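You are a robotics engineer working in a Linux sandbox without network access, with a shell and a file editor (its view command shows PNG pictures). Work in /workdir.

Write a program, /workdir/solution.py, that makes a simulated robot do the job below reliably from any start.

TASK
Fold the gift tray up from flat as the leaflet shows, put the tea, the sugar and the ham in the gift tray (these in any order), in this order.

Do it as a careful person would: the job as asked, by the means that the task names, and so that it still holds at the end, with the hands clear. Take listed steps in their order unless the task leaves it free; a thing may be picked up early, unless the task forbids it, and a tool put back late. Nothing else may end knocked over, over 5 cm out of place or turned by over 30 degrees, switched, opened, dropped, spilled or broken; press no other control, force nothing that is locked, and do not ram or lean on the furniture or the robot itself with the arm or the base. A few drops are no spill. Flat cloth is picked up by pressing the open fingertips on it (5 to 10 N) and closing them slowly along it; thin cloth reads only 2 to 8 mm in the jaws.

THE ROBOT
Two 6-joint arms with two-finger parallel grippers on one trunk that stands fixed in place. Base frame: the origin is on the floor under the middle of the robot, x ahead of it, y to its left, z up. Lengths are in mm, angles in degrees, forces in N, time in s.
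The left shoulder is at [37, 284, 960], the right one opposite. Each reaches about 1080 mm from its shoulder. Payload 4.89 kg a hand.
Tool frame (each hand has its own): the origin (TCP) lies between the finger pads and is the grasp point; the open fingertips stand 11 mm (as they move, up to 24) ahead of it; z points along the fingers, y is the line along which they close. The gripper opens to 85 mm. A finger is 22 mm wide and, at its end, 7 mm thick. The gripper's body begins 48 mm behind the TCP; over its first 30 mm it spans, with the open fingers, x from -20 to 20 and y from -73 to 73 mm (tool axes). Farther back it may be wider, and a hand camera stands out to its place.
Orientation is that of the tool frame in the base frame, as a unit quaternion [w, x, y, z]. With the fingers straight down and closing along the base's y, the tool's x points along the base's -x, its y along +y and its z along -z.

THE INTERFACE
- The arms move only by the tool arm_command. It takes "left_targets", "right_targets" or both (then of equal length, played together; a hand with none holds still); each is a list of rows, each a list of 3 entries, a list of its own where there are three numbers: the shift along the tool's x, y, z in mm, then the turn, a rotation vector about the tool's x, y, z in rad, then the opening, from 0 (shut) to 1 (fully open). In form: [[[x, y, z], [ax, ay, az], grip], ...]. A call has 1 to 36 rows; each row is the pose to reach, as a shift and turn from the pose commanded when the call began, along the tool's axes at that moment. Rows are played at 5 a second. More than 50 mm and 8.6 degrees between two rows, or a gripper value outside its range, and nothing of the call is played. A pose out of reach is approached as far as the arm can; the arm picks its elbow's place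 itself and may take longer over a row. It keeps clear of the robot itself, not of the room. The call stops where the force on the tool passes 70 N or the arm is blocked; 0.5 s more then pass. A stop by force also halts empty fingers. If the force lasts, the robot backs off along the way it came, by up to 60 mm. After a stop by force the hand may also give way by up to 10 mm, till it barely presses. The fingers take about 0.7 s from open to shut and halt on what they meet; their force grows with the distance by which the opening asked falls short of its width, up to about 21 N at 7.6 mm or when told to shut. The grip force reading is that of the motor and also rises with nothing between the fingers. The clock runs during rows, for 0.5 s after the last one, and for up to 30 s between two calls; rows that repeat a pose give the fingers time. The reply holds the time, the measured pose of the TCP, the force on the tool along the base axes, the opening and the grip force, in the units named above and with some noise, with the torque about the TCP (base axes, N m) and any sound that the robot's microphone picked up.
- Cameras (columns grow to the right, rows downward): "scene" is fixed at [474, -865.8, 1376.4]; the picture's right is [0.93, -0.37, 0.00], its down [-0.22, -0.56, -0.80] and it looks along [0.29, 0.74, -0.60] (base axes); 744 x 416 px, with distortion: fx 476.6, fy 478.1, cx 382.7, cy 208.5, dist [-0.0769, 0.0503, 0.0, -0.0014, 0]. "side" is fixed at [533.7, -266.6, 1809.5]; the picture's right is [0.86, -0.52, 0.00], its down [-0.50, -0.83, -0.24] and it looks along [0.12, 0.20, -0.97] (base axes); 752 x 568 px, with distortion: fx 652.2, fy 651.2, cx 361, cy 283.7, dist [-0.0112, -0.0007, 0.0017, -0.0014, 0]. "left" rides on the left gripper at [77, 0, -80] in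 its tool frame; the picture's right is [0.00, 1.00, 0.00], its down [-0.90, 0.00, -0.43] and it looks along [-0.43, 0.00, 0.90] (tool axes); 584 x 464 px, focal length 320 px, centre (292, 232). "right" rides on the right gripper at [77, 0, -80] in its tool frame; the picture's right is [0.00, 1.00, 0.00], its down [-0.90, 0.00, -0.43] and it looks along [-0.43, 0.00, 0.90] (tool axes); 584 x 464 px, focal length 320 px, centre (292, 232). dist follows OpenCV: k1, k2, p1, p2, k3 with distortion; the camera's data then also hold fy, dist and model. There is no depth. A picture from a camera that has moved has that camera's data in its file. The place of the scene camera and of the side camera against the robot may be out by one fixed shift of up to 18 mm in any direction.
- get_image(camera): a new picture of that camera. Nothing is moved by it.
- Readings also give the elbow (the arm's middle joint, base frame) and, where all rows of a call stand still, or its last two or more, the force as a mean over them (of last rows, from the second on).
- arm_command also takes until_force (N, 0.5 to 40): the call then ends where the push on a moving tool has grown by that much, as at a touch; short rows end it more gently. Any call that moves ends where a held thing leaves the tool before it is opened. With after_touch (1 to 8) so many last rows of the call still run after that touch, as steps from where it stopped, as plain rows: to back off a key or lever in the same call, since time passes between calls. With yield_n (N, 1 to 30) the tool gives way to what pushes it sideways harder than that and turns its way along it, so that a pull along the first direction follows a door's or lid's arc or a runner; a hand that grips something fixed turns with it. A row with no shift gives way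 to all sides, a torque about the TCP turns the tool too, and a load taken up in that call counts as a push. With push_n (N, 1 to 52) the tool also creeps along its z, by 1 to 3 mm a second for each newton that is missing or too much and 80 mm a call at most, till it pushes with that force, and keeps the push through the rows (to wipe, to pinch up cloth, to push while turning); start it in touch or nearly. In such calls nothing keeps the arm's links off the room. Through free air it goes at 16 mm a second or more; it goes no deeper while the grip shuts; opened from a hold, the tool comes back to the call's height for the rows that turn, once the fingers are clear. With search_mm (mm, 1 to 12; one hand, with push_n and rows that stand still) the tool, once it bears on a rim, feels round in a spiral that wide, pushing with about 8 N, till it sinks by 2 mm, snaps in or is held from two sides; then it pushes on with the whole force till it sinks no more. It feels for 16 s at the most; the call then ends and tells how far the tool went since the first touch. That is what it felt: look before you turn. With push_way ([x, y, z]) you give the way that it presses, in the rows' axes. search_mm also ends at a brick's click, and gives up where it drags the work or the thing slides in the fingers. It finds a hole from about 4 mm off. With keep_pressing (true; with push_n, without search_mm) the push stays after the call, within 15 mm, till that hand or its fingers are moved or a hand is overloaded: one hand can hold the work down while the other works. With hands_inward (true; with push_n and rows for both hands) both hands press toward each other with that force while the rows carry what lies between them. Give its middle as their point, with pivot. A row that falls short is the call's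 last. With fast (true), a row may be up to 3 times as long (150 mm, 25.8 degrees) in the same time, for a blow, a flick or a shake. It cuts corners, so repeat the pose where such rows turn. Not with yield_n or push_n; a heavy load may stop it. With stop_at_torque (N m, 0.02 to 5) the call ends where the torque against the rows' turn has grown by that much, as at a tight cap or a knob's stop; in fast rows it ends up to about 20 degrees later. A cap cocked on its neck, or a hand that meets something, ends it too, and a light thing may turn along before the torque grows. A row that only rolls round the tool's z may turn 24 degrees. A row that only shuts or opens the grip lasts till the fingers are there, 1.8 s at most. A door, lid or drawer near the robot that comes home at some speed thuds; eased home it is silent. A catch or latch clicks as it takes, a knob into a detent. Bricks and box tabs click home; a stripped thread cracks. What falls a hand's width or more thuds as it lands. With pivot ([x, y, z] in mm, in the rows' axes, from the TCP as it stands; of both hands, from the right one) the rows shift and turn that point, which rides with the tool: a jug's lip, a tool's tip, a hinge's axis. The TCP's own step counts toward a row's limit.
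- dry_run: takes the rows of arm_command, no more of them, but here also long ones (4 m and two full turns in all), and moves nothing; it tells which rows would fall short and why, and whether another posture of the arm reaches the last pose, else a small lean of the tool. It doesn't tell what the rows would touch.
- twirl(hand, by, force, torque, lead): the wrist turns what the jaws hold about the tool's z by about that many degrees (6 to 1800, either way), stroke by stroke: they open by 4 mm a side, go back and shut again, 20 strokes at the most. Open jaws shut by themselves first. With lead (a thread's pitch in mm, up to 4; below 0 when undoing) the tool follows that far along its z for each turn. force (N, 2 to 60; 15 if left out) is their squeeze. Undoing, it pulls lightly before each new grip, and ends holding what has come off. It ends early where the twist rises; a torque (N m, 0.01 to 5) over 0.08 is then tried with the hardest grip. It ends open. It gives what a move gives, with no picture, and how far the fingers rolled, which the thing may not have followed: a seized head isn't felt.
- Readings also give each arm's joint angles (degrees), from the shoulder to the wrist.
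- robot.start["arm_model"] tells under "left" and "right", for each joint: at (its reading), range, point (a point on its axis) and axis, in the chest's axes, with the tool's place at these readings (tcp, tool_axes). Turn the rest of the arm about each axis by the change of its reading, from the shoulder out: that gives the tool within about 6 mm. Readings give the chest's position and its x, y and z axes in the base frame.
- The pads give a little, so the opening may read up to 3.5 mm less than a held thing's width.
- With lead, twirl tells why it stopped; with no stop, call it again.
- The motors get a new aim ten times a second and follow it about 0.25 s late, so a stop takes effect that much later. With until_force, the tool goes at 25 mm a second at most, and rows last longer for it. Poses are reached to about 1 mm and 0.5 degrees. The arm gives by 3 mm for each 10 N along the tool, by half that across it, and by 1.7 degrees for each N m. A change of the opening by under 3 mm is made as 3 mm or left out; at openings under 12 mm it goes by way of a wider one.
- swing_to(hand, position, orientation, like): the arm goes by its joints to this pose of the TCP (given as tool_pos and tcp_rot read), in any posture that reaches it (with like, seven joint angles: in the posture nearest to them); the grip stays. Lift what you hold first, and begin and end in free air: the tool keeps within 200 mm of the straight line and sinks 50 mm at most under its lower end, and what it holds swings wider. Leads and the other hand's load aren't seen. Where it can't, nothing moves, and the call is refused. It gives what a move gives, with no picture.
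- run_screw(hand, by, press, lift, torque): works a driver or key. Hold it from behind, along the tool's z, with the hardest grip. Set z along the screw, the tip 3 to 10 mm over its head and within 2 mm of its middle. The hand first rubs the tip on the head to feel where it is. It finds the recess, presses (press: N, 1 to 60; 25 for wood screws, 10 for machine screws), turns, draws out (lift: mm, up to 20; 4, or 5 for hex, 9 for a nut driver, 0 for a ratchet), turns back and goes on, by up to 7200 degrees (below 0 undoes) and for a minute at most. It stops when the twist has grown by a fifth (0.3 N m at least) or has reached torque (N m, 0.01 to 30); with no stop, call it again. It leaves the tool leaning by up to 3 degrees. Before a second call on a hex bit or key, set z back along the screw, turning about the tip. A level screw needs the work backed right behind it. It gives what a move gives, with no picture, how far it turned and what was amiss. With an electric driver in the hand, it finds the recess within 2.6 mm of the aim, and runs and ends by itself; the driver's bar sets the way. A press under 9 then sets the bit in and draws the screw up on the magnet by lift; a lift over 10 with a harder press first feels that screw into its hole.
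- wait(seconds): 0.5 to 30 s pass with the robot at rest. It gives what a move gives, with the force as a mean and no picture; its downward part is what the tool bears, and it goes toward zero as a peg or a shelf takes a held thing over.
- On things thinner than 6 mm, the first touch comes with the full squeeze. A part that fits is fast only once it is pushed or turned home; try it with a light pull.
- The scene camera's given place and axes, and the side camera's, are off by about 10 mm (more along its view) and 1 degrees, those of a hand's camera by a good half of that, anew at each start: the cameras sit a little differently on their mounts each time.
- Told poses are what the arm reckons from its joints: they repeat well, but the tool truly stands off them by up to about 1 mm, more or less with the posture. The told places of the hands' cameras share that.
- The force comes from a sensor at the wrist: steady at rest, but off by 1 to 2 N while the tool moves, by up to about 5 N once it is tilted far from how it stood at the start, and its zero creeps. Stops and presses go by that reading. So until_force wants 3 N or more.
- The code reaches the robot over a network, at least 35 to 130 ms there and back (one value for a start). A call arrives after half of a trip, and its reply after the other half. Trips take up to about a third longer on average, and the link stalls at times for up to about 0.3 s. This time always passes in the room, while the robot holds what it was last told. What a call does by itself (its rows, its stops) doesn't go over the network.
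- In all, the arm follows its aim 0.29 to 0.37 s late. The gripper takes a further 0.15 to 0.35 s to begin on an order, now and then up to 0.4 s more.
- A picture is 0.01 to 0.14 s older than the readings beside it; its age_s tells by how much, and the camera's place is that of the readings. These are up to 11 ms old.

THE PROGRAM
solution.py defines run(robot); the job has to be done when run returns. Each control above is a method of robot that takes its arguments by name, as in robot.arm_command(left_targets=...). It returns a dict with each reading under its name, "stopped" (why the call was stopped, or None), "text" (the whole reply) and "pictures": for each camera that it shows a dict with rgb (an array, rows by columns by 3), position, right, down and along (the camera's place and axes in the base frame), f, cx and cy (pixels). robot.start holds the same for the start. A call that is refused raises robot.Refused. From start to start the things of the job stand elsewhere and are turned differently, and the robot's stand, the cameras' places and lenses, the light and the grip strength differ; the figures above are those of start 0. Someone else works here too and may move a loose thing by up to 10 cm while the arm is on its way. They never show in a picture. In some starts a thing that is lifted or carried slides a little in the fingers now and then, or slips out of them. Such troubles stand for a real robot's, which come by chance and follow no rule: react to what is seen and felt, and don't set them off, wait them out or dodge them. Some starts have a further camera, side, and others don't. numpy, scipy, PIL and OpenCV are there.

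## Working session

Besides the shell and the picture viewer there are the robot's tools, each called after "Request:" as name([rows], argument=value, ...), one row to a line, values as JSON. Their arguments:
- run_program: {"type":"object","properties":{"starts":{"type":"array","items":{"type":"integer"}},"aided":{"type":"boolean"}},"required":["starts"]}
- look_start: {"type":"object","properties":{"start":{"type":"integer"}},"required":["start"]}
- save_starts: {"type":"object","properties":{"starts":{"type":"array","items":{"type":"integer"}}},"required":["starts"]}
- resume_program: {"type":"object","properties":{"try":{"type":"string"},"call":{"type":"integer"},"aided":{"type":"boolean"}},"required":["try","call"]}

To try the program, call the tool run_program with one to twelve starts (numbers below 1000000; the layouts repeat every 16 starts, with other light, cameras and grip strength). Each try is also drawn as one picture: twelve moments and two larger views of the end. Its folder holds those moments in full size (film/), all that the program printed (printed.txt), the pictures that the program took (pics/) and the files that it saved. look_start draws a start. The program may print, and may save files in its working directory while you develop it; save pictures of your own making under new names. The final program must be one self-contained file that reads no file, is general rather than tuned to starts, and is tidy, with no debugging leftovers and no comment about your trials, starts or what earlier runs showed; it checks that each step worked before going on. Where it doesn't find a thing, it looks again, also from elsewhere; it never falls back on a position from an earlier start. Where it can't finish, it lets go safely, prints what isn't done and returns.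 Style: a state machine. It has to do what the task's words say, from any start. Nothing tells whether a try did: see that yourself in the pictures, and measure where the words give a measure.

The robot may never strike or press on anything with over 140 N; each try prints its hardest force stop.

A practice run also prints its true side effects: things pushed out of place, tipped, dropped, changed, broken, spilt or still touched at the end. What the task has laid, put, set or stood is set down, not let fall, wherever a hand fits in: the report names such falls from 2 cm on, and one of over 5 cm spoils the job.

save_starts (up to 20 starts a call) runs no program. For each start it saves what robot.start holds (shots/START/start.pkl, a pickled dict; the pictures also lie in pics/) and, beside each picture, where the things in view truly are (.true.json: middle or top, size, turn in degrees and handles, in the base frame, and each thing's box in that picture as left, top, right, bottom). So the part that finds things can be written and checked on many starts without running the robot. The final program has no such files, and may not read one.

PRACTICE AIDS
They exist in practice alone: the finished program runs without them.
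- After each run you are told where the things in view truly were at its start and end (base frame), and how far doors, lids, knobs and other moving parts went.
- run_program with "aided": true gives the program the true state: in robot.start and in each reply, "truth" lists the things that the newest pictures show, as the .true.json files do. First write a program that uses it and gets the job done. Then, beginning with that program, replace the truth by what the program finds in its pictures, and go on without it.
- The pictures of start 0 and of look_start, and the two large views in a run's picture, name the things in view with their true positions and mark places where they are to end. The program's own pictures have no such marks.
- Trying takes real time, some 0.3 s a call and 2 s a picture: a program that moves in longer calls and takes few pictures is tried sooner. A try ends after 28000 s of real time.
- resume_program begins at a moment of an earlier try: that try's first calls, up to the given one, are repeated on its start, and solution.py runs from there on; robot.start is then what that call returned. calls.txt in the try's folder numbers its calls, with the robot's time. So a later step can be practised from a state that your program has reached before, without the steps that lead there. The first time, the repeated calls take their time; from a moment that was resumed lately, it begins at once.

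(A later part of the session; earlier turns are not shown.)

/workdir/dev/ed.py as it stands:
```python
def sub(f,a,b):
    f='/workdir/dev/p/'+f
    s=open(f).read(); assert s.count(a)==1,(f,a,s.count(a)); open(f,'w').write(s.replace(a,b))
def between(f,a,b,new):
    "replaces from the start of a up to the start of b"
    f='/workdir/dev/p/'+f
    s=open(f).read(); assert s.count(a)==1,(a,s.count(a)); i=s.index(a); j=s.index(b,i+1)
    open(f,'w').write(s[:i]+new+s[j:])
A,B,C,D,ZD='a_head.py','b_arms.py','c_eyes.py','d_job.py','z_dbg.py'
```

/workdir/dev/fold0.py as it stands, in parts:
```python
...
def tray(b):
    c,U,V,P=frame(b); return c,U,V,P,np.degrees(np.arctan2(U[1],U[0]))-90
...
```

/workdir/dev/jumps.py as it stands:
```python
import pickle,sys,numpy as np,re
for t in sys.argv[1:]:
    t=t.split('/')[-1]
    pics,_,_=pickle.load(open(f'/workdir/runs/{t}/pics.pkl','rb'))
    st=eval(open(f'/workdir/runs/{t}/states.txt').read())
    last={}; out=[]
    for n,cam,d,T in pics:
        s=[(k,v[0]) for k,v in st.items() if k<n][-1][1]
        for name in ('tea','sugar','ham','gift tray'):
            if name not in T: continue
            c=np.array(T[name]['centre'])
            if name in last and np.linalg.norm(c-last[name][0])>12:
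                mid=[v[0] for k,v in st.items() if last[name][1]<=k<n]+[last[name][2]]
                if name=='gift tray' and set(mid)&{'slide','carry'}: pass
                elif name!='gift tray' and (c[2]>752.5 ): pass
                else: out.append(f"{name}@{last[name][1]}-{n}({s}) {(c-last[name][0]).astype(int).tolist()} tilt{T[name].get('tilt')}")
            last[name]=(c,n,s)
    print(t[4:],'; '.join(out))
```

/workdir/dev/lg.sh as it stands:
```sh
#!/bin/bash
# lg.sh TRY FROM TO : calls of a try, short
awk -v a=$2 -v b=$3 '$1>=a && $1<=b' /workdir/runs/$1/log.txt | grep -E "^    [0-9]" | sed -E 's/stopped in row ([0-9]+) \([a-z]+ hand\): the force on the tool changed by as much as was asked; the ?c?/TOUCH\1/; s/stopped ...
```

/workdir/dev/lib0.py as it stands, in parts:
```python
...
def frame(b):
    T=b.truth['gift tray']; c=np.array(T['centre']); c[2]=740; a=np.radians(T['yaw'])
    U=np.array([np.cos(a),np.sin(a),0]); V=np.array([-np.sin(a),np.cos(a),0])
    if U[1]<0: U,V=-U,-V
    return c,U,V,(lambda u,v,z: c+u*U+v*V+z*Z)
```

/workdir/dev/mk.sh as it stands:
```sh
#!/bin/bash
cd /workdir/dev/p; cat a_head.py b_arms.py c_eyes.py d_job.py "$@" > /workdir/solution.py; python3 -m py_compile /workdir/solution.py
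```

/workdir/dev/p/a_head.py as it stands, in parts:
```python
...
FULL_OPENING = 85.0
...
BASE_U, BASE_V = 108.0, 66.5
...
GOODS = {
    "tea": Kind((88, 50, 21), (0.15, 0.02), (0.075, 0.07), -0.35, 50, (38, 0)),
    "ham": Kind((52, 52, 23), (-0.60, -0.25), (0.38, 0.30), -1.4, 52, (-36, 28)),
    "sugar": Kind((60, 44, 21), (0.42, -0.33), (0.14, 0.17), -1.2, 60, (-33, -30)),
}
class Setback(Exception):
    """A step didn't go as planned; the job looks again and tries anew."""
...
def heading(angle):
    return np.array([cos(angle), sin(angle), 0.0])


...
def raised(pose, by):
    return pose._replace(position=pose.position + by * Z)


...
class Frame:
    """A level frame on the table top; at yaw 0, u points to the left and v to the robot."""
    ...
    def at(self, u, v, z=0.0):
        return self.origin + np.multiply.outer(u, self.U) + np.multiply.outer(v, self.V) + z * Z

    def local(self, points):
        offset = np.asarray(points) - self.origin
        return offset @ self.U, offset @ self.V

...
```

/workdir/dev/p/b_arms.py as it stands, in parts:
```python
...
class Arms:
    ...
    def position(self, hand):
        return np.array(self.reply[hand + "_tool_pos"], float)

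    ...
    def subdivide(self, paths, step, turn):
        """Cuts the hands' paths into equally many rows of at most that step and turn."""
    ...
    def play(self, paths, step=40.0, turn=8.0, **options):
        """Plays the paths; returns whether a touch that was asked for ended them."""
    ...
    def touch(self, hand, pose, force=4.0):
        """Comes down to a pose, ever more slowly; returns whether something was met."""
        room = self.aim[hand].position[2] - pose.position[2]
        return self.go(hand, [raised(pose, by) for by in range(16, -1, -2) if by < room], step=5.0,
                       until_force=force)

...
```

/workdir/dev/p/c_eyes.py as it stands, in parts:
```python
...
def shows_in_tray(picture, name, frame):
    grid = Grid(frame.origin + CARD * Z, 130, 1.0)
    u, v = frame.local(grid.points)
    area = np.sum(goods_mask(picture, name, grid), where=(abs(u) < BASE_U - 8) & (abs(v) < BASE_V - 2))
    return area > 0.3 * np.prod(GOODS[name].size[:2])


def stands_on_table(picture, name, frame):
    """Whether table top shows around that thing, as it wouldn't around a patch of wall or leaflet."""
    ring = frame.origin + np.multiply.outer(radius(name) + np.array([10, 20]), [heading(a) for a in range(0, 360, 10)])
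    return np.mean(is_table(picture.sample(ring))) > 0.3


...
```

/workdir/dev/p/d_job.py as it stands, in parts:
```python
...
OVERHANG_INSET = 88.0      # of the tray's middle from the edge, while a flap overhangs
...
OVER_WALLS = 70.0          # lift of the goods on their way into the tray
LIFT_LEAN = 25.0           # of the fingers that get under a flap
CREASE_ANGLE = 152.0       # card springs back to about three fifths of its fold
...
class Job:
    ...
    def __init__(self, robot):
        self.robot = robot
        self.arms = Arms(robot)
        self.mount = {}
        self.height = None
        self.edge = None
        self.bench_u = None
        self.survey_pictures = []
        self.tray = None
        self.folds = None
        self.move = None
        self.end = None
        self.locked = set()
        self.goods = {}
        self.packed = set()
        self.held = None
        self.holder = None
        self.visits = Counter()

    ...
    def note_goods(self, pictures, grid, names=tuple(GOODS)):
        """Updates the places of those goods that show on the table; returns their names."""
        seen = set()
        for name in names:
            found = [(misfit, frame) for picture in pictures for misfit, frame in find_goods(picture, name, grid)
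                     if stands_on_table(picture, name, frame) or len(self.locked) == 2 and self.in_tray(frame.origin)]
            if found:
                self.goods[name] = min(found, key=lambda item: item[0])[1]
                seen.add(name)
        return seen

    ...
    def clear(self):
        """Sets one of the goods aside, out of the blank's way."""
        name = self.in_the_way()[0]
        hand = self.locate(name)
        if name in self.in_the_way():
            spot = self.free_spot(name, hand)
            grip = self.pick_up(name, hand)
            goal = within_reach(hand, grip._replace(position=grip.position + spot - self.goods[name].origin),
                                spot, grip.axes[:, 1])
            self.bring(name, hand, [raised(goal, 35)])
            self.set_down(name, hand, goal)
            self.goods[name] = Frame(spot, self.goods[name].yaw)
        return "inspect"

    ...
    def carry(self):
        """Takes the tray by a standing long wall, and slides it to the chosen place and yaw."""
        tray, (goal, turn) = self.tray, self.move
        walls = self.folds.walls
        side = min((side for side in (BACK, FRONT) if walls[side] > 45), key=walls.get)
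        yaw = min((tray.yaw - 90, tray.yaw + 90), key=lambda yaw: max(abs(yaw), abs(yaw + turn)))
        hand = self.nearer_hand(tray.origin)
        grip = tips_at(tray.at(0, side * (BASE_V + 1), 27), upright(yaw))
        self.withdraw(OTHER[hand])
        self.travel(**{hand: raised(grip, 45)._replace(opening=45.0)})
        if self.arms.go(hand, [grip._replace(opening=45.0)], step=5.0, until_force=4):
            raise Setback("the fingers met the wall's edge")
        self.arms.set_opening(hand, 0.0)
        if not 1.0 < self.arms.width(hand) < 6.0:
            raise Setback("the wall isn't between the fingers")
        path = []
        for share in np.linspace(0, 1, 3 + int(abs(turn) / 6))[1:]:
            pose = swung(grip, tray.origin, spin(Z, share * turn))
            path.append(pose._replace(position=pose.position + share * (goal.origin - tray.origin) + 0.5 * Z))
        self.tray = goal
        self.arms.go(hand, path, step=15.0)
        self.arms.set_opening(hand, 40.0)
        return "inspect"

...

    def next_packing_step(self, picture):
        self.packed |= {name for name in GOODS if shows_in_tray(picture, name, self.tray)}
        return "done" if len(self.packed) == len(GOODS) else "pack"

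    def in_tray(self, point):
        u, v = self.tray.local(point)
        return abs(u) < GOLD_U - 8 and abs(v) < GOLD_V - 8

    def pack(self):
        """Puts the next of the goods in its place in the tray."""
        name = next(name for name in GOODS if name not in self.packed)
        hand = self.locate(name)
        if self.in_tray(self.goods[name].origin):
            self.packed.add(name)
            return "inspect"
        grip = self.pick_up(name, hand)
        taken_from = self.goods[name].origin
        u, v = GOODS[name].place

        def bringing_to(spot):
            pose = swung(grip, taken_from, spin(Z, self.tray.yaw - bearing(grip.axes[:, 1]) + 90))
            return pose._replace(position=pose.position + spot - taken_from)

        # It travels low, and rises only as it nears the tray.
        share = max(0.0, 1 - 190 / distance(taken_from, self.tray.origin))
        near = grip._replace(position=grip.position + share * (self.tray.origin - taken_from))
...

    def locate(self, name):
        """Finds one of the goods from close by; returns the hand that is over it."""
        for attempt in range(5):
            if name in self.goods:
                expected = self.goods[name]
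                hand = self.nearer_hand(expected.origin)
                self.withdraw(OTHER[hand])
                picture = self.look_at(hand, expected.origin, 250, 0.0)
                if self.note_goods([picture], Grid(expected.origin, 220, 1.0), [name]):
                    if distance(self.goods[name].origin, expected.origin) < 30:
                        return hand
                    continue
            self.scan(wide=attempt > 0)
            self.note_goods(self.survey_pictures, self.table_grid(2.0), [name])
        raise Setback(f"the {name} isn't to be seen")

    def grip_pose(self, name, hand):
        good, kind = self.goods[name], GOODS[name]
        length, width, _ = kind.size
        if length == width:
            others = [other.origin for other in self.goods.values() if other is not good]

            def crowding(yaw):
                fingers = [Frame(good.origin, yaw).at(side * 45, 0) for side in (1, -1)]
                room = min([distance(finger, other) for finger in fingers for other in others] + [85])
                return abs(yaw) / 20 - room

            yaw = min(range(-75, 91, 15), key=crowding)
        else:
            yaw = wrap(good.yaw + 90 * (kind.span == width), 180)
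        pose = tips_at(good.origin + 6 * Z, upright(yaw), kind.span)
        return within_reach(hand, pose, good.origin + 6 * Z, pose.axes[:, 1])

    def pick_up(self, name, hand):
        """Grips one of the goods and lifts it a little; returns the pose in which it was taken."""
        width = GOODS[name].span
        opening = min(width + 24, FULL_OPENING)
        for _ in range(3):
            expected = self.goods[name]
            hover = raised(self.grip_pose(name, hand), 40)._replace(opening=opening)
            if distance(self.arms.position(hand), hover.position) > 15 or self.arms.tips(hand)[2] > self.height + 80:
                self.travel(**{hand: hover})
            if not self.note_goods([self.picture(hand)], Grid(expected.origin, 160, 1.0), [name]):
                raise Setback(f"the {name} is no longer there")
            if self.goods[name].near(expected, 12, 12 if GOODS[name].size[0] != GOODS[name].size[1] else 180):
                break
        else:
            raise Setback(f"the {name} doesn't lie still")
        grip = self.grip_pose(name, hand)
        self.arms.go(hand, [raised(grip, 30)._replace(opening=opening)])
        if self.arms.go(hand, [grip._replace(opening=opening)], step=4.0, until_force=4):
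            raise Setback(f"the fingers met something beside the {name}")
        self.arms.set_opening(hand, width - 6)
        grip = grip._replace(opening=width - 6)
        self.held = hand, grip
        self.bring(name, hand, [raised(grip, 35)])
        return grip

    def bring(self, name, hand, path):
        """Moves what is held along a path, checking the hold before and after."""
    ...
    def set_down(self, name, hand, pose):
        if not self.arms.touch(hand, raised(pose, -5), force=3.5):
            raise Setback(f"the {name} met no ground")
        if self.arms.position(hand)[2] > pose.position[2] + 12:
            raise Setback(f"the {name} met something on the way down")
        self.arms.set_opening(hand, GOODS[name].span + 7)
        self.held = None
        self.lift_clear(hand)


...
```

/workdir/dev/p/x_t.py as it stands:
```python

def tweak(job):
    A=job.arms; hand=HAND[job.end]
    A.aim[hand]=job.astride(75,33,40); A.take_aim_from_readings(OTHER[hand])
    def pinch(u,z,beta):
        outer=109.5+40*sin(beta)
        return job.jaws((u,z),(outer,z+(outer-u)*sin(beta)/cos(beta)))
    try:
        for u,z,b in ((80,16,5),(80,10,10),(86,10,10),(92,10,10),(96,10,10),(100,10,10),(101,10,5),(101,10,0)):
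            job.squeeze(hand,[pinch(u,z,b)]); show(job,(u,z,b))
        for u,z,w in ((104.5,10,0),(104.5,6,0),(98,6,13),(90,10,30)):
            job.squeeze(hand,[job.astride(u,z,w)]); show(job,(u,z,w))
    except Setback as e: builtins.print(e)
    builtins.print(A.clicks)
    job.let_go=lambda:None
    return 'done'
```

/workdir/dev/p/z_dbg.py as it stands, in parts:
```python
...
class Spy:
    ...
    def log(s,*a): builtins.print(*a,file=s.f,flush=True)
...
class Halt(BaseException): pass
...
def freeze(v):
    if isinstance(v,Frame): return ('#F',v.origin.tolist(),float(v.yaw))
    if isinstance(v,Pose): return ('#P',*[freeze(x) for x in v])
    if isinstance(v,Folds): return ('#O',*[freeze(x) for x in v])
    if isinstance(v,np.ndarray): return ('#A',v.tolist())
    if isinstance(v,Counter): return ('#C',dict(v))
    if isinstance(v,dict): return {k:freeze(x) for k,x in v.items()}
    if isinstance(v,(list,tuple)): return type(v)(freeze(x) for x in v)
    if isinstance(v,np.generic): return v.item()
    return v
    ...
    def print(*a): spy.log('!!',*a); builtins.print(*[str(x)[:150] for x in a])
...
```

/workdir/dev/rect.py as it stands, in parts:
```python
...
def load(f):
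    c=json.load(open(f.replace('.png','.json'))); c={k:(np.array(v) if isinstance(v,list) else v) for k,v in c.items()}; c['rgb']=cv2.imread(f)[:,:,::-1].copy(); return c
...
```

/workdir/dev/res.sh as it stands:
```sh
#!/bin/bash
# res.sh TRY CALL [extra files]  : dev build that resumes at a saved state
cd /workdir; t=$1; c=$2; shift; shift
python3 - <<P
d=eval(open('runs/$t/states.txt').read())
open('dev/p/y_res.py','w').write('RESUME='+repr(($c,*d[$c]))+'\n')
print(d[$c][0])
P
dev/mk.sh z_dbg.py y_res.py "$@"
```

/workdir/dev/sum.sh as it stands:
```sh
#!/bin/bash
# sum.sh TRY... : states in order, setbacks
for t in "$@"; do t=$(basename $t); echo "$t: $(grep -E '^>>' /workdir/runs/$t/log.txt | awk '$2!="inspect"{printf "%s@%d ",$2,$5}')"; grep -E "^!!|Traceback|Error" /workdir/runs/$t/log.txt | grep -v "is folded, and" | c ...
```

```bash
cd /workdir/dev; python3 - <<'P'
from ed import *
between(D,'    def next_packing_step','        grip = self.pick_up(name, hand)\n        taken_from','''    def next_packing_step(self, picture):
        self.packed |= {name for name in GOODS.keys() - self.dropped if shows_in_tray(picture, name, self.tray)}
        return "done" if len(self.packed) == len(GOODS) else "pack"

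    def gap_to_tray(self, point):
        """How far a point lies outside the folded tray's walls."""
        u, v = self.tray.local(point)
        return max(abs(u) - BASE_U, abs(v) - BASE_V)

    def in_tray(self, point):
        return len(self.locked) == 2 and self.gap_to_tray(point) < -10

    def pack(self):
        """Puts the next of the goods in its place in the tray; one that fell in is set down anew."""
        name = next(name for name in GOODS if name not in self.packed)
        fell = name in self.dropped
        self.dropped.discard(name)
        hand = self.locate(name)
        found_at = self.goods[name].origin
        if self.in_tray(found_at) and not fell:
            self.packed.add(name)
            return "inspect"
        if not self.in_tray(found_at) and self.gap_to_tray(found_at) < FINGER_ROOM:
            return self.make_room(found_at)
''')
sub(D,'''    def locate(self, name):''','''    def make_room(self, point):
        """Has the tray slid away from a thing that lies too near it for the fingers."""
        away = self.tray.origin - point
        u, v = self.edge.local(self.tray.origin + FINGER_ROOM * away / np.linalg.norm(away))
        self.move = Frame(self.edge.at(u, min(v, -OVERHANG_INSET)), self.tray.yaw), 0.0
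        return "carry"

    def locate(self, name):''')
sub(D,'''stands_on_table(picture, name, frame) or len(self.locked) == 2 and self.in_tray(frame.origin)]''','''stands_on_table(picture, name, frame) or self.in_tray(frame.origin)]''')
sub(D,'''        if length == width:
            others''','''        if length == width and self.in_tray(good.origin):
            yaw = self.tray.yaw
        elif length == width:
            others''')
sub(D,'''                self.held = None
                raise Setback(f"the {name} isn't held")''','''                self.held = None
                self.dropped.add(name)
                raise Setback(f"the {name} isn't held")''')
sub(D,'''        if not self.arms.touch(hand, raised(pose, -5), force=3.5):
            raise''','''        met = self.arms.touch(hand, raised(pose, -5), force=3.5)
        self.bring(name, hand, [])
        if not met:
            raise''')
sub(D,'''        self.packed = set()
''','''        self.packed = set()
        self.dropped = set()
''')
sub(D,'''LIFT_LEAN = 25.0 ''','''FINGER_ROOM = 70.0         # that the open jaws need around the middle of a thing
LIFT_LEAN = 25.0 ''')
sub(D,'side * (BASE_V + 1), 27)','side * (BASE_V + 1), 30)')
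P
cd ..; cat > dev/p/x_drop.py <<'E'
DROP={}
def tweak(job):
    A=job.arms; play=A.play
    def p2(paths,step=40.0,turn=8.0,**o):
        if job.held and not o:
            hand=job.held[0]; name=next(n for n in GOODS if n not in job.packed)
            if name in DROP:
                rows=A.subdivide(paths,step/5,turn)[hand]
                k=[i for i,p in enumerate(rows) if job.gap_to_tray(p.position)<DROP[name] and p.position[2]>job.height+85]
                if k:
                    del DROP[name]
                    play({hand:[rows[k[0]]]},step,turn); w=A.aim[hand].opening
                    play({hand:[A.aim[hand]._replace(opening=w+14)]*3}); builtins.print('dropped',name)
                    play({hand:[A.aim[hand]._replace(opening=w)]*3})
        return play(paths,step,turn,**o)
    A.play=p2
E
(cat dev/p/x_drop.py; echo "DROP.update(tea=-50,ham=32,sugar=-55)") > dev/p/x_t.py; dev/res.sh 042_start30 271 x_t.py
```

```text
pack
```

Request:
resume_program(try="042_start30", call=271, aided=true)

```text
start 30: the program crashed; ended at 646 s after 0 calls; force stops 0; side effects: none; picture: runs/043_start30/film.png
truly, at the start (base frame, mm): gift tray middle [760.0, 13.0, 741.0], turned 76.0 degrees; tea middle [910.0, 304.0, 750.0], turned 172.0 degrees; gift tray inside top [757.0, 14.0, 743.0], turned 76.0 degrees; sugar middle [772.0, -351.0, 750.0], turned 23.0 degrees; ham middle [673.0, -245.0, 751.0], turned 40.0 degrees; gift tray right back ear middle [703.0, 166.0, 741.0], turned to 0.0 degrees (shut 90.0, open 0.0); gift tray back wall middle [669.0, 36.0, 741.0], turned to 0.0 degrees (shut 90.0, open 0.0); gift tray right outer wall middle [794.0, 145.0, 741.0], turned to 0.0 degrees (shut 90.0, open 0.0); gift tray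 right wall top middle [801.0, 174.0, 741.0], turned to 0.0 degrees (shut 90.0, open 0.0); gift tray right inner wall middle [809.0, 204.0, 741.0], turned to 0.0 degrees (shut 90.0, open 0.0); gift tray left inner wall middle [712.0, -179.0, 741.0], turned to 0.0 degrees (shut 90.0, open 0.0); gift tray left wall top middle [720.0, -149.0, 741.0], turned to 0.0 degrees (shut 90.0, open 0.0); gift tray right front ear middle [883.0, 121.0, 741.0], turned to 0.0 degrees (shut 90.0, open 0.0); gift tray left outer wall middle [727.0, -119.0, 741.0], turned to 0.0 degrees (shut 90.0, open 0.0); gift tray left back ear middle [638.0, -95.0, 741.0], turned to 0.0 degrees (shut 90.0, open 0.0); gift tray front wall middle [852.0, -10.0, 741.0], turned to 0.0 degrees (shut 90.0, open 0.0)
truly, at the end (base frame, mm): gift tray middle [743.0, 30.0, 741.0], turned -90.0 degrees; tea middle [910.0, 304.0, 750.0], turned 172.0 degrees; gift tray inside top [747.0, 30.0, 743.0], turned -90.0 degrees; sugar middle [772.0, -351.0, 750.0], turned 23.0 degrees; ham middle [673.0, -245.0, 751.0], turned 40.0 degrees; gift tray right wall top middle [743.0, -75.0, 796.0], turned to 94.0 degrees (shut 90.0, open 0.0); gift tray left wall top middle [744.0, 136.0, 796.0], turned to 94.1 degrees (shut 90.0, open 0.0); gift tray back wall middle [810.0, 30.0, 769.0], turned to 89.4 degrees (shut 90.0, open 0.0); gift tray front wall middle [677.0, 31.0, 769.0], turned to 89.8 degrees (shut 90.0, open 0.0); gift tray right inner wall middle [743.0, -71.0, 769.0], turned to 85.2 degrees (shut 90.0, open 0.0); gift tray left inner wall middle [744.0, 132.0, 769.0], turned to 85.2 degrees (shut 90.0, open 0.0); gift tray right back ear middle [780.0, -75.0, 768.0], turned to 89.6 degrees (shut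 90.0, open 0.0); gift tray right outer wall middle [743.0, -78.0, 769.0], turned to 89.5 degrees (shut 90.0, open 0.0); gift tray left back ear middle [781.0, 135.0, 768.0], turned to 89.6 degrees (shut 90.0, open 0.0); gift tray left outer wall middle [744.0, 139.0, 769.0], turned to 89.5 degrees (shut 90.0, open 0.0); gift tray right front ear middle [706.0, -75.0, 768.0], turned to 89.6 degrees (shut 90.0, open 0.0)
truly, parts that move: gift tray right back ear turns from 90 (shut) to 0 (open) degrees: 0 at the start, -56.6 to 153 on the way, 89.6 at the end; gift tray back wall turns from 90 (shut) to 0 (open) degrees: 0 at the start, 0 to 154.1 on the way, 89.4 at the end; gift tray right outer wall turns from 90 (shut) to 0 (open) degrees: 0 at the start, 0 to 90.5 on the way, 89.5 at the end; gift tray right wall top turns from 90 (shut) to 0 (open) degrees: 0 at the start, 0 to 99.1 on the way, 94 at the end; gift tray right inner wall turns from 90 (shut) to 0 (open) degrees: 0 at the start, 0 to 99.6 on the way, 85.2 at the end; gift tray left inner wall turns from 90 (shut) to 0 (open) degrees: 0 at the start, 0 to 99.2 on the way, 85.2 at the end; gift tray left wall top turns from 90 (shut) to 0 (open) degrees: 0 at the start, 0 to 98.7 on the way, 94.1 at the end; gift tray right front ear turns from 90 (shut) to 0 (open) degrees: 0 at the start, -63.6 to 152.4 on the way, 89.6 at the end
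Traceback (most recent call last):
  File "solution.py", line 1460, in run
    try: job.run(state)
         ~~~~~~~^^^^^^^
  File "solution.py", line 715, in run
    state = getattr(self, state)()
  File "solution.py", line 1424, in w
    r=f()
  File "solution.py", line 1252, in pack
    name = next(name for name in GOODS if name not in self.packed)
StopIteration
```

```bash
cd /workdir; t=$(ls runs | tail -1); dev/sum.sh $t; python3 dev/jumps.py $t
```

```text
043_start30: pack@271 
Traceback (most recent call last):
start30 
```

```bash
cd /workdir/dev; python3 - <<'P'
from ed import *
sub(ZD,"    if isinstance(v,dict): return {k:freeze","    if isinstance(v,set): return set(v)\n    if isinstance(v,dict): return {k:freeze")
P
cd ..; (sed 's/A=job.arms; play=A.play/A=job.arms; play=A.play; job.packed=set()/' dev/p/x_drop.py; echo "DROP.update(tea=-50,ham=32,sugar=-55)") > dev/p/x_t.py; dev/res.sh 042_start30 271 x_t.py
```

```text
pack
```

Request:
resume_program(try="042_start30", call=271, aided=true)

```text
start 30: the program ran to its end; ended at 954 s after 211 calls; force stops 0; side effects: gift tea was dropped, not set down; tea was let fall 6 cm into its place; sugar was let fall 5 cm into its place; picture: runs/044_start30/film.png
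truly, at the start (base frame, mm): gift tray middle [760.0, 13.0, 741.0], turned 76.0 degrees; tea middle [910.0, 304.0, 750.0], turned 172.0 degrees; gift tray inside top [757.0, 14.0, 743.0], turned 76.0 degrees; sugar middle [772.0, -351.0, 750.0], turned 23.0 degrees; ham middle [673.0, -245.0, 751.0], turned 40.0 degrees; gift tray right back ear middle [703.0, 166.0, 741.0], turned to 0.0 degrees (shut 90.0, open 0.0); gift tray back wall middle [669.0, 36.0, 741.0], turned to 0.0 degrees (shut 90.0, open 0.0); gift tray right outer wall middle [794.0, 145.0, 741.0], turned to 0.0 degrees (shut 90.0, open 0.0); gift tray right wall top middle [801.0, 174.0, 741.0], turned to 0.0 degrees (shut 90.0, open 0.0); gift tray right inner wall middle [809.0, 204.0, 741.0], turned to 0.0 degrees (shut 90.0, open 0.0); gift tray left inner wall middle [712.0, -179.0, 741.0], turned to 0.0 degrees (shut 90.0, open 0.0); gift tray left wall top middle [720.0, -149.0, 741.0], turned to 0.0 degrees (shut 90.0, open 0.0); gift tray right front ear middle [883.0, 121.0, 741.0], turned to 0.0 degrees (shut 90.0, open 0.0); gift tray left outer wall middle [727.0, -119.0, 741.0], turned to 0.0 degrees (shut 90.0, open 0.0); gift tray left back ear middle [638.0, -95.0, 741.0], turned to 0.0 degrees (shut 90.0, open 0.0); gift tray front wall middle [852.0, -10.0, 741.0], turned to 0.0 degrees (shut 90.0, open 0.0)
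truly, at the end (base frame, mm): gift tray middle [759.0, 93.0, 741.0], turned -91.0 degrees; tea middle [774.0, 150.0, 753.0], turned 175.0 degrees; gift tray inside top [763.0, 93.0, 743.0], turned -91.0 degrees; sugar middle [786.0, 36.0, 765.0], turned 83.0 degrees; ham middle [731.0, 58.0, 754.0], turned 29.0 degrees; gift tray left front ear middle [723.0, 198.0, 768.0], turned to 89.6 degrees (shut 90.0, open 0.0); gift tray left wall top middle [760.0, 198.0, 796.0], turned to 94.1 degrees (shut 90.0, open 0.0); gift tray right wall top middle [757.0, -12.0, 796.0], turned to 94.0 degrees (shut 90.0, open 0.0); gift tray right front ear middle [720.0, -12.0, 768.0], turned to 89.6 degrees (shut 90.0, open 0.0); gift tray left outer wall middle [760.0, 201.0, 769.0], turned to 89.5 degrees (shut 90.0, open 0.0); gift tray left inner wall middle [760.0, 194.0, 769.0], turned to 85.1 degrees (shut 90.0, open 0.0); gift tray right outer wall middle [757.0, -16.0, 769.0], turned to 89.5 degrees (shut 90.0, open 0.0); gift tray right inner wall middle [757.0, -9.0, 769.0], turned to 85.2 degrees (shut 90.0, open 0.0); gift tray front wall middle [692.0, 94.0, 769.0], turned to 89.8 degrees (shut 90.0, open 0.0); gift tray back wall middle [825.0, 92.0, 769.0], turned to 89.9 degrees (shut 90.0, open 0.0)
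truly, parts that move: gift tray right back ear turns from 90 (shut) to 0 (open) degrees: 0 at the start, 0 to 89.6 on the way, 89.6 at the end; gift tray back wall turns from 90 (shut) to 0 (open) degrees: 0 at the start, 0 to 89.9 on the way, 89.9 at the end; gift tray right outer wall turns from 90 (shut) to 0 (open) degrees: 0 at the start, 0 to 89.5 on the way, 89.5 at the end; gift tray right wall top turns from 90 (shut) to 0 (open) degrees: 0 at the start, 0 to 94 on the way, 94 at the end; gift tray right inner wall turns from 90 (shut) to 0 (open) degrees: 0 at the start, 0 to 85.2 on the way, 85.2 at the end; gift tray left inner wall turns from 90 (shut) to 0 (open) degrees: 0 at the start, 0 to 86.4 on the way, 85.1 at the end; gift tray left wall top turns from 90 (shut) to 0 (open) degrees: 0 at the start, 0 to 94.2 on the way, 94.1 at the end; gift tray right front ear turns from 90 (shut) to 0 (open) degrees: 0 at the start, 0 to 89.6 on the way, 89.6 at the end
dropped tea
Setback at the step 'pack': the tea isn't held
Setback at the step 'pack': the fingers met something beside the tea
dropped ham
Setback at the step 'pack': the ham isn't held
dropped sugar
Setback at the step 'pack': the sugar isn't held
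Setback at the step 'pack': the sugar isn't to be seen
The gift tray is folded, and the tea, the sugar and the ham are in it.
```

```bash
cd /workdir; t=$(ls runs | tail -1); dev/sum.sh $t; python3 dev/jumps.py $t
```

```text
044_start30: pack@271 pack@290 pack@319 pack@340 carry@345 pack@354 pack@374 pack@396 
!! Setback at the step 'pack': the tea isn't held
!! Setback at the step 'pack': the fingers met something beside the tea
!! Setback at the step 'pack': the ham isn't held
!! Setback at the step 'pack': the sugar isn't held
!! Setback at the step 'pack': the sugar isn't to be seen
start30 gift tray@302-307(pack) [-2, -16, 0] tilt0; ham@324-340(inspect) [35, 133, 0] tilt0
```

```bash
cd /workdir; dev/lg.sh 044_start30 279 312 100 | cut -c1-90 | sed -n '1,8p;20,34p'; ls runs/044_start30/pics | tail -32 | grep png | tr '\n' ' '; python3 - <<'P'
import pickle
pics,_,_=pickle.load(open('/workdir/runs/044_start30/pics.pkl','rb'))
for i,(n,c,d,T) in enumerate(pics):
    if n in range(285,312) or n>388 and n<402: print(i,n,c,{k:(T[k]['centre'],T[k].get('yaw'),T[k].get('tilt')) for k in ('tea','sugar','gift tray') if k in T})
P
```

```text
 279 t658 l2 [910.5 304.5 768.3] F[-1. 0.2 0. ] w49.9 w 89 90 |l e ? 90 o 90 94 85 |r e ? 
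 280 t659 l2 [910.6 304.5 803.1] F[ 0.1 0. -1.9] w49.9 w 89 90 |l e ? 90 o 90 94 85 |r e ?
 281 t661 l8 [841.9 192.9 838.2] F[ 0.5 -0.1 -1.8] w49.9 w 89 90 |l e ? 90 o 90 94 85 |r e
 282 t663 l6 [758.1 88.5 840.2] F[ 0.4 0.8 -1.1] w49.9 w 89 90 |l e ? 90 o 90 94 85 |r e ?
 283 t665 l3 [758.2 88.6 840.1] F[ 0.5 0.8 -0.4] w58.3 w 89 90 |l e ? 90 o 90 94 85 |r e ?
 284 t667 l3 [758.2 88.6 840.1] F[ 0.8 0.7 -0.1] w44.4 w 89 90 |l e ? 90 o 90 94 85 |r e ?
 285 t668 l1 [743.2 69.1 840.9] F[ 0. 0.1 -0.5] w44.4 w 89 90 |l e ? 90 o 90 94 85 |r e ? 
 286 t669 l2 [743.2 69. 841. ] F[ 0.2 0. -0.7] w53.1 w 89 90 |l e ? 90 o 90 94 85 |r e ? 9
 298 picture left
 299 picture right
 300 t692 r6 [ 607.5 -309.8 955.5] F[0.8 0.2 0.5] w0.0 w 89 90 |l e ? 90 o 90 94 85 |r e ?
 301 t695 l8 [792.1 85.3 910.2] F[-0.4 -0.2 -0.3] w0.0 w 89 90 |l e ? 90 o 90 94 85 |r e ?
 302 picture left
 303 t697 l4 [758.1 91.2 810.8] F[-1.8 1.5 8.2] w75.7 w 89 90 |l e ? 90 o 90 94 85 |r e 90
 304 t698 l1 [758.5 90.3 809.8] F[-3.3 4.2 14.2] w76.8 w 89 90 |l e ? 90 o 90 94 85 |r e 9
 305 t699 l1 [759.4 88.3 804.3] F[1.2 2.9 6.6] w77.7 w 89 90 |l e ? 90 o 90 94 86 |r e 90 
 306 t700 l1 [757.1 88.6 805.3] F[ 1.4 -0.7 2.4] w76.3 w 89 90 |l e ? 90 o 90 94 85 |r e 9
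 307 picture left
 308 t704 l4 [757.3 88.2 888.9] F[-0.1 0.1 -0.7] w73.9 w 89 90 |l e ? 90 o 90 94 85 |r e 9
 309 t704 l1 [758.9 89.9 892.2] F[ 0. 0. -0.8] w73.9 w 89 90 |l e ? 90 o 90 94 85 |r e 90 
 310 t706 l4 [759.3 71.5 808.4] F[ 0.5 -0.5 -0.6] w73.9 w 89 90 |l e ? 90 o 90 94 85 |r e 
 311 picture left
 312 t707 l1 [760. 75.4 805.2] F[-3.1 2.2 14.5] w77.1 w 89 90 |l e ? 90 o 90 94 85 |r e 90
504_left.png 505_right.png 508_left.png 509_right.png 512_left.png 513_right.png 517_left.png 521_left.png 522_right.png 524_left.png 525_right.png 528_left.png 529_right.png 531_left.png 532_right.png 535_left.png 2 290 left {'tea': ([758.0, 89.0, 753.0], 175.0, 0), 'sugar': ([772.0, -351.0, 750.0], 23.0, 0), 'gift tray': ([743.0, 30.0, 741.0], -90.0, 0)}
3 292 left {'tea': ([758.0, 89.0, 753.0], 175.0, 0), 'sugar': ([772.0, -351.0, 750.0], 23.0, 0), 'gift tray': ([743.0, 30.0, 741.0], -90.0, 0)}
4 295 left {'tea': ([758.0, 89.0, 753.0], 175.0, 0), 'sugar': ([772.0, -351.0, 750.0], 23.0, 0), 'gift tray': ([743.0, 30.0, 741.0], -90.0, 0)}
5 296 right {'tea': ([758.0, 89.0, 753.0], 175.0, 0), 'sugar': ([772.0, -351.0, 750.0], 23.0, 0), 'gift tray': ([743.0, 30.0, 741.0], -90.0, 0)}
6 298 left {'tea': ([758.0, 89.0, 753.0], 175.0, 0), 'sugar': ([772.0, -351.0, 750.0], 23.0, 0), 'gift tray': ([743.0, 30.0, 741.0], -90.0, 0)}
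7 299 right {'tea': ([758.0, 89.0, 753.0], 175.0, 0), 'sugar': ([772.0, -351.0, 750.0], 23.0, 0), 'gift tray': ([743.0, 30.0, 741.0], -90.0, 0)}
8 302 left {'tea': ([758.0, 89.0, 753.0], 175.0, 0), 'sugar': ([772.0, -351.0, 750.0], 23.0, 0), 'gift tray': ([743.0, 30.0, 741.0], -90.0, 0)}
9 307 left {'tea': ([756.0, 73.0, 753.0], 175.0, 0), 'sugar': ([772.0, -351.0, 750.0], 23.0, 0), 'gift tray': ([741.0, 14.0, 741.0], -90.0, 0)}
10 311 left {'tea': ([756.0, 74.0, 753.0], 175.0, 0), 'sugar': ([772.0, -351.0, 750.0], 23.0, 0), 'gift tray': ([741.0, 16.0, 741.0], -90.0, 0)}
24 396 left {'tea': ([774.0, 150.0, 753.0], 175.0, 0), 'sugar': ([786.0, 36.0, 765.0], 83.0, 90), 'gift tray': ([759.0, 93.0, 741.0], -91.0, 0)}
25 400 right {'tea': ([774.0, 150.0, 753.0], 175.0, 0), 'sugar': ([786.0, 36.0, 765.0], 83.0, 90), 'gift tray': ([759.0, 93.0, 741.0], -91.0, 0)}
```

```bash
cd /workdir; (sed 's/A=job.arms; play=A.play/A=job.arms; play=A.play; job.packed={"ham","sugar"}/' dev/p/x_drop.py; echo "DROP.update(tea=-65)") > dev/p/x_t.py; dev/res.sh 042_start30 271 x_t.py
```

```text
pack
```

Request:
resume_program(try="042_start30", call=271, aided=true)

```text
start 30: the program ran to its end; ended at 715 s after 43 calls; force stops 0; side effects: gift tea was dropped, not set down; tea was let fall 6 cm into its place; picture: runs/045_start30/film.png
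truly, at the start (base frame, mm): gift tray middle [760.0, 13.0, 741.0], turned 76.0 degrees; tea middle [910.0, 304.0, 750.0], turned 172.0 degrees; gift tray inside top [757.0, 14.0, 743.0], turned 76.0 degrees; sugar middle [772.0, -351.0, 750.0], turned 23.0 degrees; ham middle [673.0, -245.0, 751.0], turned 40.0 degrees; gift tray right back ear middle [703.0, 166.0, 741.0], turned to 0.0 degrees (shut 90.0, open 0.0); gift tray back wall middle [669.0, 36.0, 741.0], turned to 0.0 degrees (shut 90.0, open 0.0); gift tray right outer wall middle [794.0, 145.0, 741.0], turned to 0.0 degrees (shut 90.0, open 0.0); gift tray right wall top middle [801.0, 174.0, 741.0], turned to 0.0 degrees (shut 90.0, open 0.0); gift tray right inner wall middle [809.0, 204.0, 741.0], turned to 0.0 degrees (shut 90.0, open 0.0); gift tray left inner wall middle [712.0, -179.0, 741.0], turned to 0.0 degrees (shut 90.0, open 0.0); gift tray left wall top middle [720.0, -149.0, 741.0], turned to 0.0 degrees (shut 90.0, open 0.0); gift tray right front ear middle [883.0, 121.0, 741.0], turned to 0.0 degrees (shut 90.0, open 0.0); gift tray left outer wall middle [727.0, -119.0, 741.0], turned to 0.0 degrees (shut 90.0, open 0.0); gift tray left back ear middle [638.0, -95.0, 741.0], turned to 0.0 degrees (shut 90.0, open 0.0); gift tray front wall middle [852.0, -10.0, 741.0], turned to 0.0 degrees (shut 90.0, open 0.0)
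truly, at the end (base frame, mm): gift tray middle [743.0, 30.0, 741.0], turned -90.0 degrees; tea middle [742.0, 69.0, 753.0], turned 179.0 degrees; gift tray inside top [747.0, 30.0, 743.0], turned -90.0 degrees; sugar middle [772.0, -351.0, 750.0], turned 23.0 degrees; ham middle [673.0, -245.0, 751.0], turned 40.0 degrees; gift tray left wall top middle [744.0, 136.0, 796.0], turned to 94.0 degrees (shut 90.0, open 0.0); gift tray right wall top middle [743.0, -75.0, 796.0], turned to 94.0 degrees (shut 90.0, open 0.0); gift tray left front ear middle [707.0, 136.0, 768.0], turned to 89.6 degrees (shut 90.0, open 0.0); gift tray right front ear middle [706.0, -75.0, 768.0], turned to 89.6 degrees (shut 90.0, open 0.0); gift tray left outer wall middle [744.0, 139.0, 769.0], turned to 89.5 degrees (shut 90.0, open 0.0); gift tray right outer wall middle [743.0, -78.0, 769.0], turned to 89.5 degrees (shut 90.0, open 0.0); gift tray left inner wall middle [744.0, 132.0, 769.0], turned to 85.2 degrees (shut 90.0, open 0.0); gift tray right inner wall middle [743.0, -71.0, 769.0], turned to 85.2 degrees (shut 90.0, open 0.0); gift tray front wall middle [677.0, 31.0, 769.0], turned to 89.8 degrees (shut 90.0, open 0.0); gift tray back wall middle [810.0, 30.0, 769.0], turned to 89.4 degrees (shut 90.0, open 0.0)
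truly, parts that move: gift tray right back ear turns from 90 (shut) to 0 (open) degrees: 0 at the start, 0 to 0 on the way, 0 at the end; gift tray back wall turns from 90 (shut) to 0 (open) degrees: 0 at the start, 0 to 89.4 on the way, 89.4 at the end; gift tray right outer wall turns from 90 (shut) to 0 (open) degrees: 0 at the start, 0 to 89.5 on the way, 89.5 at the end; gift tray right wall top turns from 90 (shut) to 0 (open) degrees: 0 at the start, 0 to 94 on the way, 94 at the end; gift tray right inner wall turns from 90 (shut) to 0 (open) degrees: 0 at the start, 0 to 85.2 on the way, 85.2 at the end; gift tray left inner wall turns from 90 (shut) to 0 (open) degrees: 0 at the start, 0 to 85.2 on the way, 85.2 at the end; gift tray left wall top turns from 90 (shut) to 0 (open) degrees: 0 at the start, 0 to 94.1 on the way, 94 at the end; gift tray right front ear turns from 90 (shut) to 0 (open) degrees: 0 at the start, 0 to 89.6 on the way, 89.6 at the end
dropped tea
Setback at the step 'pack': the tea isn't held
Setback at the step 'pack': the fingers met something beside the tea
The gift tray is folded, and the tea, the sugar and the ham are in it.
```

```bash
cd /workdir; t=$(ls runs | tail -1); dev/sum.sh $t; dev/lg.sh $t 282 330 70 | cut -c1-70
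```

```text
045_start30: pack@271 pack@291 
!! Setback at the step 'pack': the tea isn't held
!! Setback at the step 'pack': the fingers met something beside the tea
 282 t666 l3 [743.1 68.8 840.5] F[-0.1 0.6 -0.3] w58.3 w 89 90 |l e ? 
 283 t667 l3 [743.1 68.8 840.5] F[ 0. 0.6 -0.1] w44.4 w 89 90 |l e ? 9
 284 t668 l1 [743.1 68.8 840.5] F[ 0.1 0.8 -0.1] w44.4 w 89 90 |l e ? 
 285 t670 l2 [743.1 68.8 840.5] F[ 0.1 0.4 -0.1] w53.1 w 89 90 |l e ? 
 286 t671 l3 [743.2 68.6 896.3] F[ 0.1 0.2 -0.4] w53.1 w 89 90 |l e ? 
 287 t674 l9 [608.4 369.9 956.1] F[ 0.2 -0.1 -0.4] w0.0 w 89 90 |l e ?
 288 t675 l1 [607.7 370.3 954.3] F[ 0.7 -0.4 -0.6] w0.0 w 89 90 |l e ?
 289 t677 l10 [762.1 30.4 988.5] F[ 0.3 0.2 -0.1] w0.0 w 89 90 |l e ? 
 290 t678 l1 [760.4 30.4 991.6] F[ 1.2 0. -0.2] w0.0 w 89 90 |l e ? 90
 291 picture left
 292 t681 l9 [935.3 304.9 912.3] F[ 0.1 0.1 -0.1] w0.0 w 89 90 |l e ? 
 293 picture left
 294 t685 l13 [ 500.4 231.6 1130.9] F[ 0. -0.1 -0.4] w0.0 r13 [ 499.6 
 295 t686 l1 [ 500.3 229.4 1130.1] F[ 0.4 0.8 -0.3] w0.0 w 89 90 |l e 
 296 picture left
 297 picture right
 298 t689 l5 [ 690.1 250.1 1129.2] F[ 0.1 0.2 -0.8] w0.0 r5 [ 689.5 -2
 299 picture left
 300 picture right
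 301 t692 r6 [ 606.9 -309.8 954.9] F[0.9 0.3 0.1] w0.0 w 89 90 |l e ? 
 302 t695 l8 [776.6 64.3 910.3] F[ 0.5 -0.1 -0.2] w0.0 w 89 90 |l e ? 
 303 picture left
 304 t696 l4 [742.9 68.5 807.7] F[ 0.6 0.5 -0.9] w73.9 w 89 90 |l e ? 
 305 picture left
 306 t698 l1 [747.1 67.9 797.2] F[ 0.4 -0.1 -0.3] w73.9 w 89 90 |l e ?
 307 t700 l8 [746.9 67.7 768.8] F[ 0.3 -0.7 0.2] w73.9 f4 TOUCH8 w 89 
 308 t702 l2 [746.9 67.7 768.9] F[ 0.5 -0.7 -0.1] w82.9 w 89 90 |l e ?
 309 t703 l5 [747.1 68. 887.9] F[ 0.6 -0.2 -0.5] w82.9 w 89 90 |l e ? 
 310 t706 l9 [608.4 371.6 954.9] F[ 0.4 0.3 -0.2] w0.0 w 89 90 |l e ? 
 311 t710 l10 [761.8 31.6 990.6] F[ 0.5 0.6 -0.6] w0.0 w 89 90 |l e ? 
 312 t711 l1 [760.4 30.2 991. ] F[ 0.6 0.5 -0.2] w0.0 w 89 90 |l e ? 9
 313 picture left
 314 t715 l10 [608.2 369.5 955.3] F[ 0.5 0.1 -0.1] w0.0 w 89 90 |l e ?
```

```bash
cd /workdir/dev; python3 - <<'P'
from ed import *
sub(D,'''        opening = min(width + 24, FULL_OPENING)
''','''        opening = min(width + (10 if self.in_tray(self.goods[name].origin) else 24), FULL_OPENING)
''')
sub(D,'''            if found:
                self.goods[name] = min(found, key=lambda item: item[0])[1]
''','''            if found:
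                self.goods[name] = min(found, key=lambda item: item[0])[1]
''')
P
cd ..; grep -n "def note_goods" -A12 dev/p/d_job.py; grep -n "def pick_up" -A28 dev/p/d_job.py; dev/res.sh 042_start30 271 x_t.py
```

```text
189:    def note_goods(self, pictures, grid, names=tuple(GOODS)):
190-        """Updates the places of those goods that show on the table; returns their names."""
191-        seen = set()
192-        for name in names:
193-            found = [(misfit, frame) for picture in pictures for misfit, frame in find_goods(picture, name, grid)
194-                     if stands_on_table(picture, name, frame) or self.in_tray(frame.origin)]
195-            if found:
196-                self.goods[name] = min(found, key=lambda item: item[0])[1]
197-                seen.add(name)
198-        return seen
199-
200-    # ---- states: getting ready
201-
678:    def pick_up(self, name, hand):
679-        """Grips one of the goods and lifts it a little; returns the pose in which it was taken."""
680-        width = GOODS[name].span
681-        opening = min(width + (10 if self.in_tray(self.goods[name].origin) else 24), FULL_OPENING)
682-        for _ in range(3):
683-            expected = self.goods[name]
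684-            hover = raised(self.grip_pose(name, hand), 40)._replace(opening=opening)
685-            if distance(self.arms.position(hand), hover.position) > 15 or self.arms.tips(hand)[2] > self.height + 80:
686-                self.travel(**{hand: hover})
687-            if not self.note_goods([self.picture(hand)], Grid(expected.origin, 160, 1.0), [name]):
688-                raise Setback(f"the {name} is no longer there")
689-            if self.goods[name].near(expected, 12, 12 if GOODS[name].size[0] != GOODS[name].size[1] else 180):
690-                break
691-        else:
692-            raise Setback(f"the {name} doesn't lie still")
693-        grip = self.grip_pose(name, hand)
694-        self.arms.go(hand, [raised(grip, 30)._replace(opening=opening)])
695-        if self.arms.go(hand, [grip._replace(opening=opening)], step=4.0, until_force=4):
696-            raise Setback(f"the fingers met something beside the {name}")
697-        self.arms.set_opening(hand, width - 6)
698-        grip = grip._replace(opening=width - 6)
699-        self.held = hand, grip
700-        self.bring(name, hand, [raised(grip, 35)])
701-        return grip
702-
703-    def bring(self, name, hand, path):
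704-        """Moves what is held along a path, checking the hold before and after."""
705-        for poses in ([], path):
706-            if poses:
pack
```

Request:
resume_program(try="042_start30", call=271, aided=true)

```text
start 30: the program ran to its end; ended at 722 s after 49 calls; force stops 0; side effects: gift tea was dropped, not set down; tea was let fall 6 cm into its place; picture: runs/046_start30/film.png
truly, at the start (base frame, mm): gift tray middle [760.0, 13.0, 741.0], turned 76.0 degrees; tea middle [910.0, 304.0, 750.0], turned 172.0 degrees; gift tray inside top [757.0, 14.0, 743.0], turned 76.0 degrees; sugar middle [772.0, -351.0, 750.0], turned 23.0 degrees; ham middle [673.0, -245.0, 751.0], turned 40.0 degrees; gift tray right back ear middle [703.0, 166.0, 741.0], turned to 0.0 degrees (shut 90.0, open 0.0); gift tray back wall middle [669.0, 36.0, 741.0], turned to 0.0 degrees (shut 90.0, open 0.0); gift tray right outer wall middle [794.0, 145.0, 741.0], turned to 0.0 degrees (shut 90.0, open 0.0); gift tray right wall top middle [801.0, 174.0, 741.0], turned to 0.0 degrees (shut 90.0, open 0.0); gift tray right inner wall middle [809.0, 204.0, 741.0], turned to 0.0 degrees (shut 90.0, open 0.0); gift tray left inner wall middle [712.0, -179.0, 741.0], turned to 0.0 degrees (shut 90.0, open 0.0); gift tray left wall top middle [720.0, -149.0, 741.0], turned to 0.0 degrees (shut 90.0, open 0.0); gift tray right front ear middle [883.0, 121.0, 741.0], turned to 0.0 degrees (shut 90.0, open 0.0); gift tray left outer wall middle [727.0, -119.0, 741.0], turned to 0.0 degrees (shut 90.0, open 0.0); gift tray left back ear middle [638.0, -95.0, 741.0], turned to 0.0 degrees (shut 90.0, open 0.0); gift tray front wall middle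 [852.0, -10.0, 741.0], turned to 0.0 degrees (shut 90.0, open 0.0)
truly, at the end (base frame, mm): gift tray middle [743.0, 30.0, 741.0], turned -90.0 degrees; tea middle [741.0, 68.0, 753.0], turned 180.0 degrees; gift tray inside top [747.0, 30.0, 743.0], turned -90.0 degrees; sugar middle [772.0, -351.0, 750.0], turned 23.0 degrees; ham middle [673.0, -245.0, 751.0], turned 40.0 degrees; gift tray right wall top middle [743.0, -75.0, 796.0], turned to 94.0 degrees (shut 90.0, open 0.0); gift tray left wall top middle [744.0, 135.0, 796.0], turned to 94.0 degrees (shut 90.0, open 0.0); gift tray left front ear middle [707.0, 136.0, 768.0], turned to 89.6 degrees (shut 90.0, open 0.0); gift tray right front ear middle [706.0, -75.0, 768.0], turned to 89.6 degrees (shut 90.0, open 0.0); gift tray right outer wall middle [743.0, -78.0, 769.0], turned to 89.5 degrees (shut 90.0, open 0.0); gift tray left outer wall middle [744.0, 139.0, 769.0], turned to 89.5 degrees (shut 90.0, open 0.0); gift tray right inner wall middle [743.0, -71.0, 769.0], turned to 85.2 degrees (shut 90.0, open 0.0); gift tray left inner wall middle [744.0, 132.0, 769.0], turned to 85.2 degrees (shut 90.0, open 0.0); gift tray front wall middle [677.0, 31.0, 769.0], turned to 89.8 degrees (shut 90.0, open 0.0); gift tray back wall middle [810.0, 30.0, 769.0], turned to 89.4 degrees (shut 90.0, open 0.0)
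truly, parts that move: gift tray right back ear turns from 90 (shut) to 0 (open) degrees: 0 at the start, 0 to 0 on the way, 0 at the end; gift tray back wall turns from 90 (shut) to 0 (open) degrees: 0 at the start, 0 to 89.4 on the way, 89.4 at the end; gift tray right outer wall turns from 90 (shut) to 0 (open) degrees: 0 at the start, 0 to 89.5 on the way, 89.5 at the end; gift tray right wall top turns from 90 (shut) to 0 (open) degrees: 0 at the start, 0 to 94 on the way, 94 at the end; gift tray right inner wall turns from 90 (shut) to 0 (open) degrees: 0 at the start, 0 to 85.2 on the way, 85.2 at the end; gift tray left inner wall turns from 90 (shut) to 0 (open) degrees: 0 at the start, 0 to 85.2 on the way, 85.2 at the end; gift tray left wall top turns from 90 (shut) to 0 (open) degrees: 0 at the start, 0 to 94.1 on the way, 94 at the end; gift tray right front ear turns from 90 (shut) to 0 (open) degrees: 0 at the start, 0 to 89.6 on the way, 89.6 at the end
dropped tea
Setback at the step 'pack': the tea isn't held
The gift tray is folded, and the tea, the sugar and the ham are in it.
```

```bash
cd /workdir; cat > dev/p/x_shift.py <<'E'
def tweak(job):
    rng=np.random.default_rng(int(abs(job.arms.position('left')[0]*10)))
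    def off():
        return rng.uniform(45,100)*heading(rng.uniform(0,360))
    for name in ('slide','carry','long_wall','ears','outer_wall','roll','pack'):
        def w(f=getattr(job,name),name=name):
            if job.visits[name]==1:
                d=off(); job.robot.log('!! SHIFT',name,d)
                job.tray=Frame(job.tray.origin+d,job.tray.yaw+rng.uniform(-10,10))
            return f()
        setattr(job,name,w)
    pick=job.pick_up; seen=set()
    def p(name,hand):
        if name not in seen:
            seen.add(name); d=off(); job.robot.log('!! SHIFT',name,d)
            job.goods[name]=Frame(job.goods[name].origin+d,job.goods[name].yaw)
        return pick(name,hand)
    job.pick_up=p
E
dev/mk.sh z_dbg.py x_shift.py
```

```text
(no output)
```

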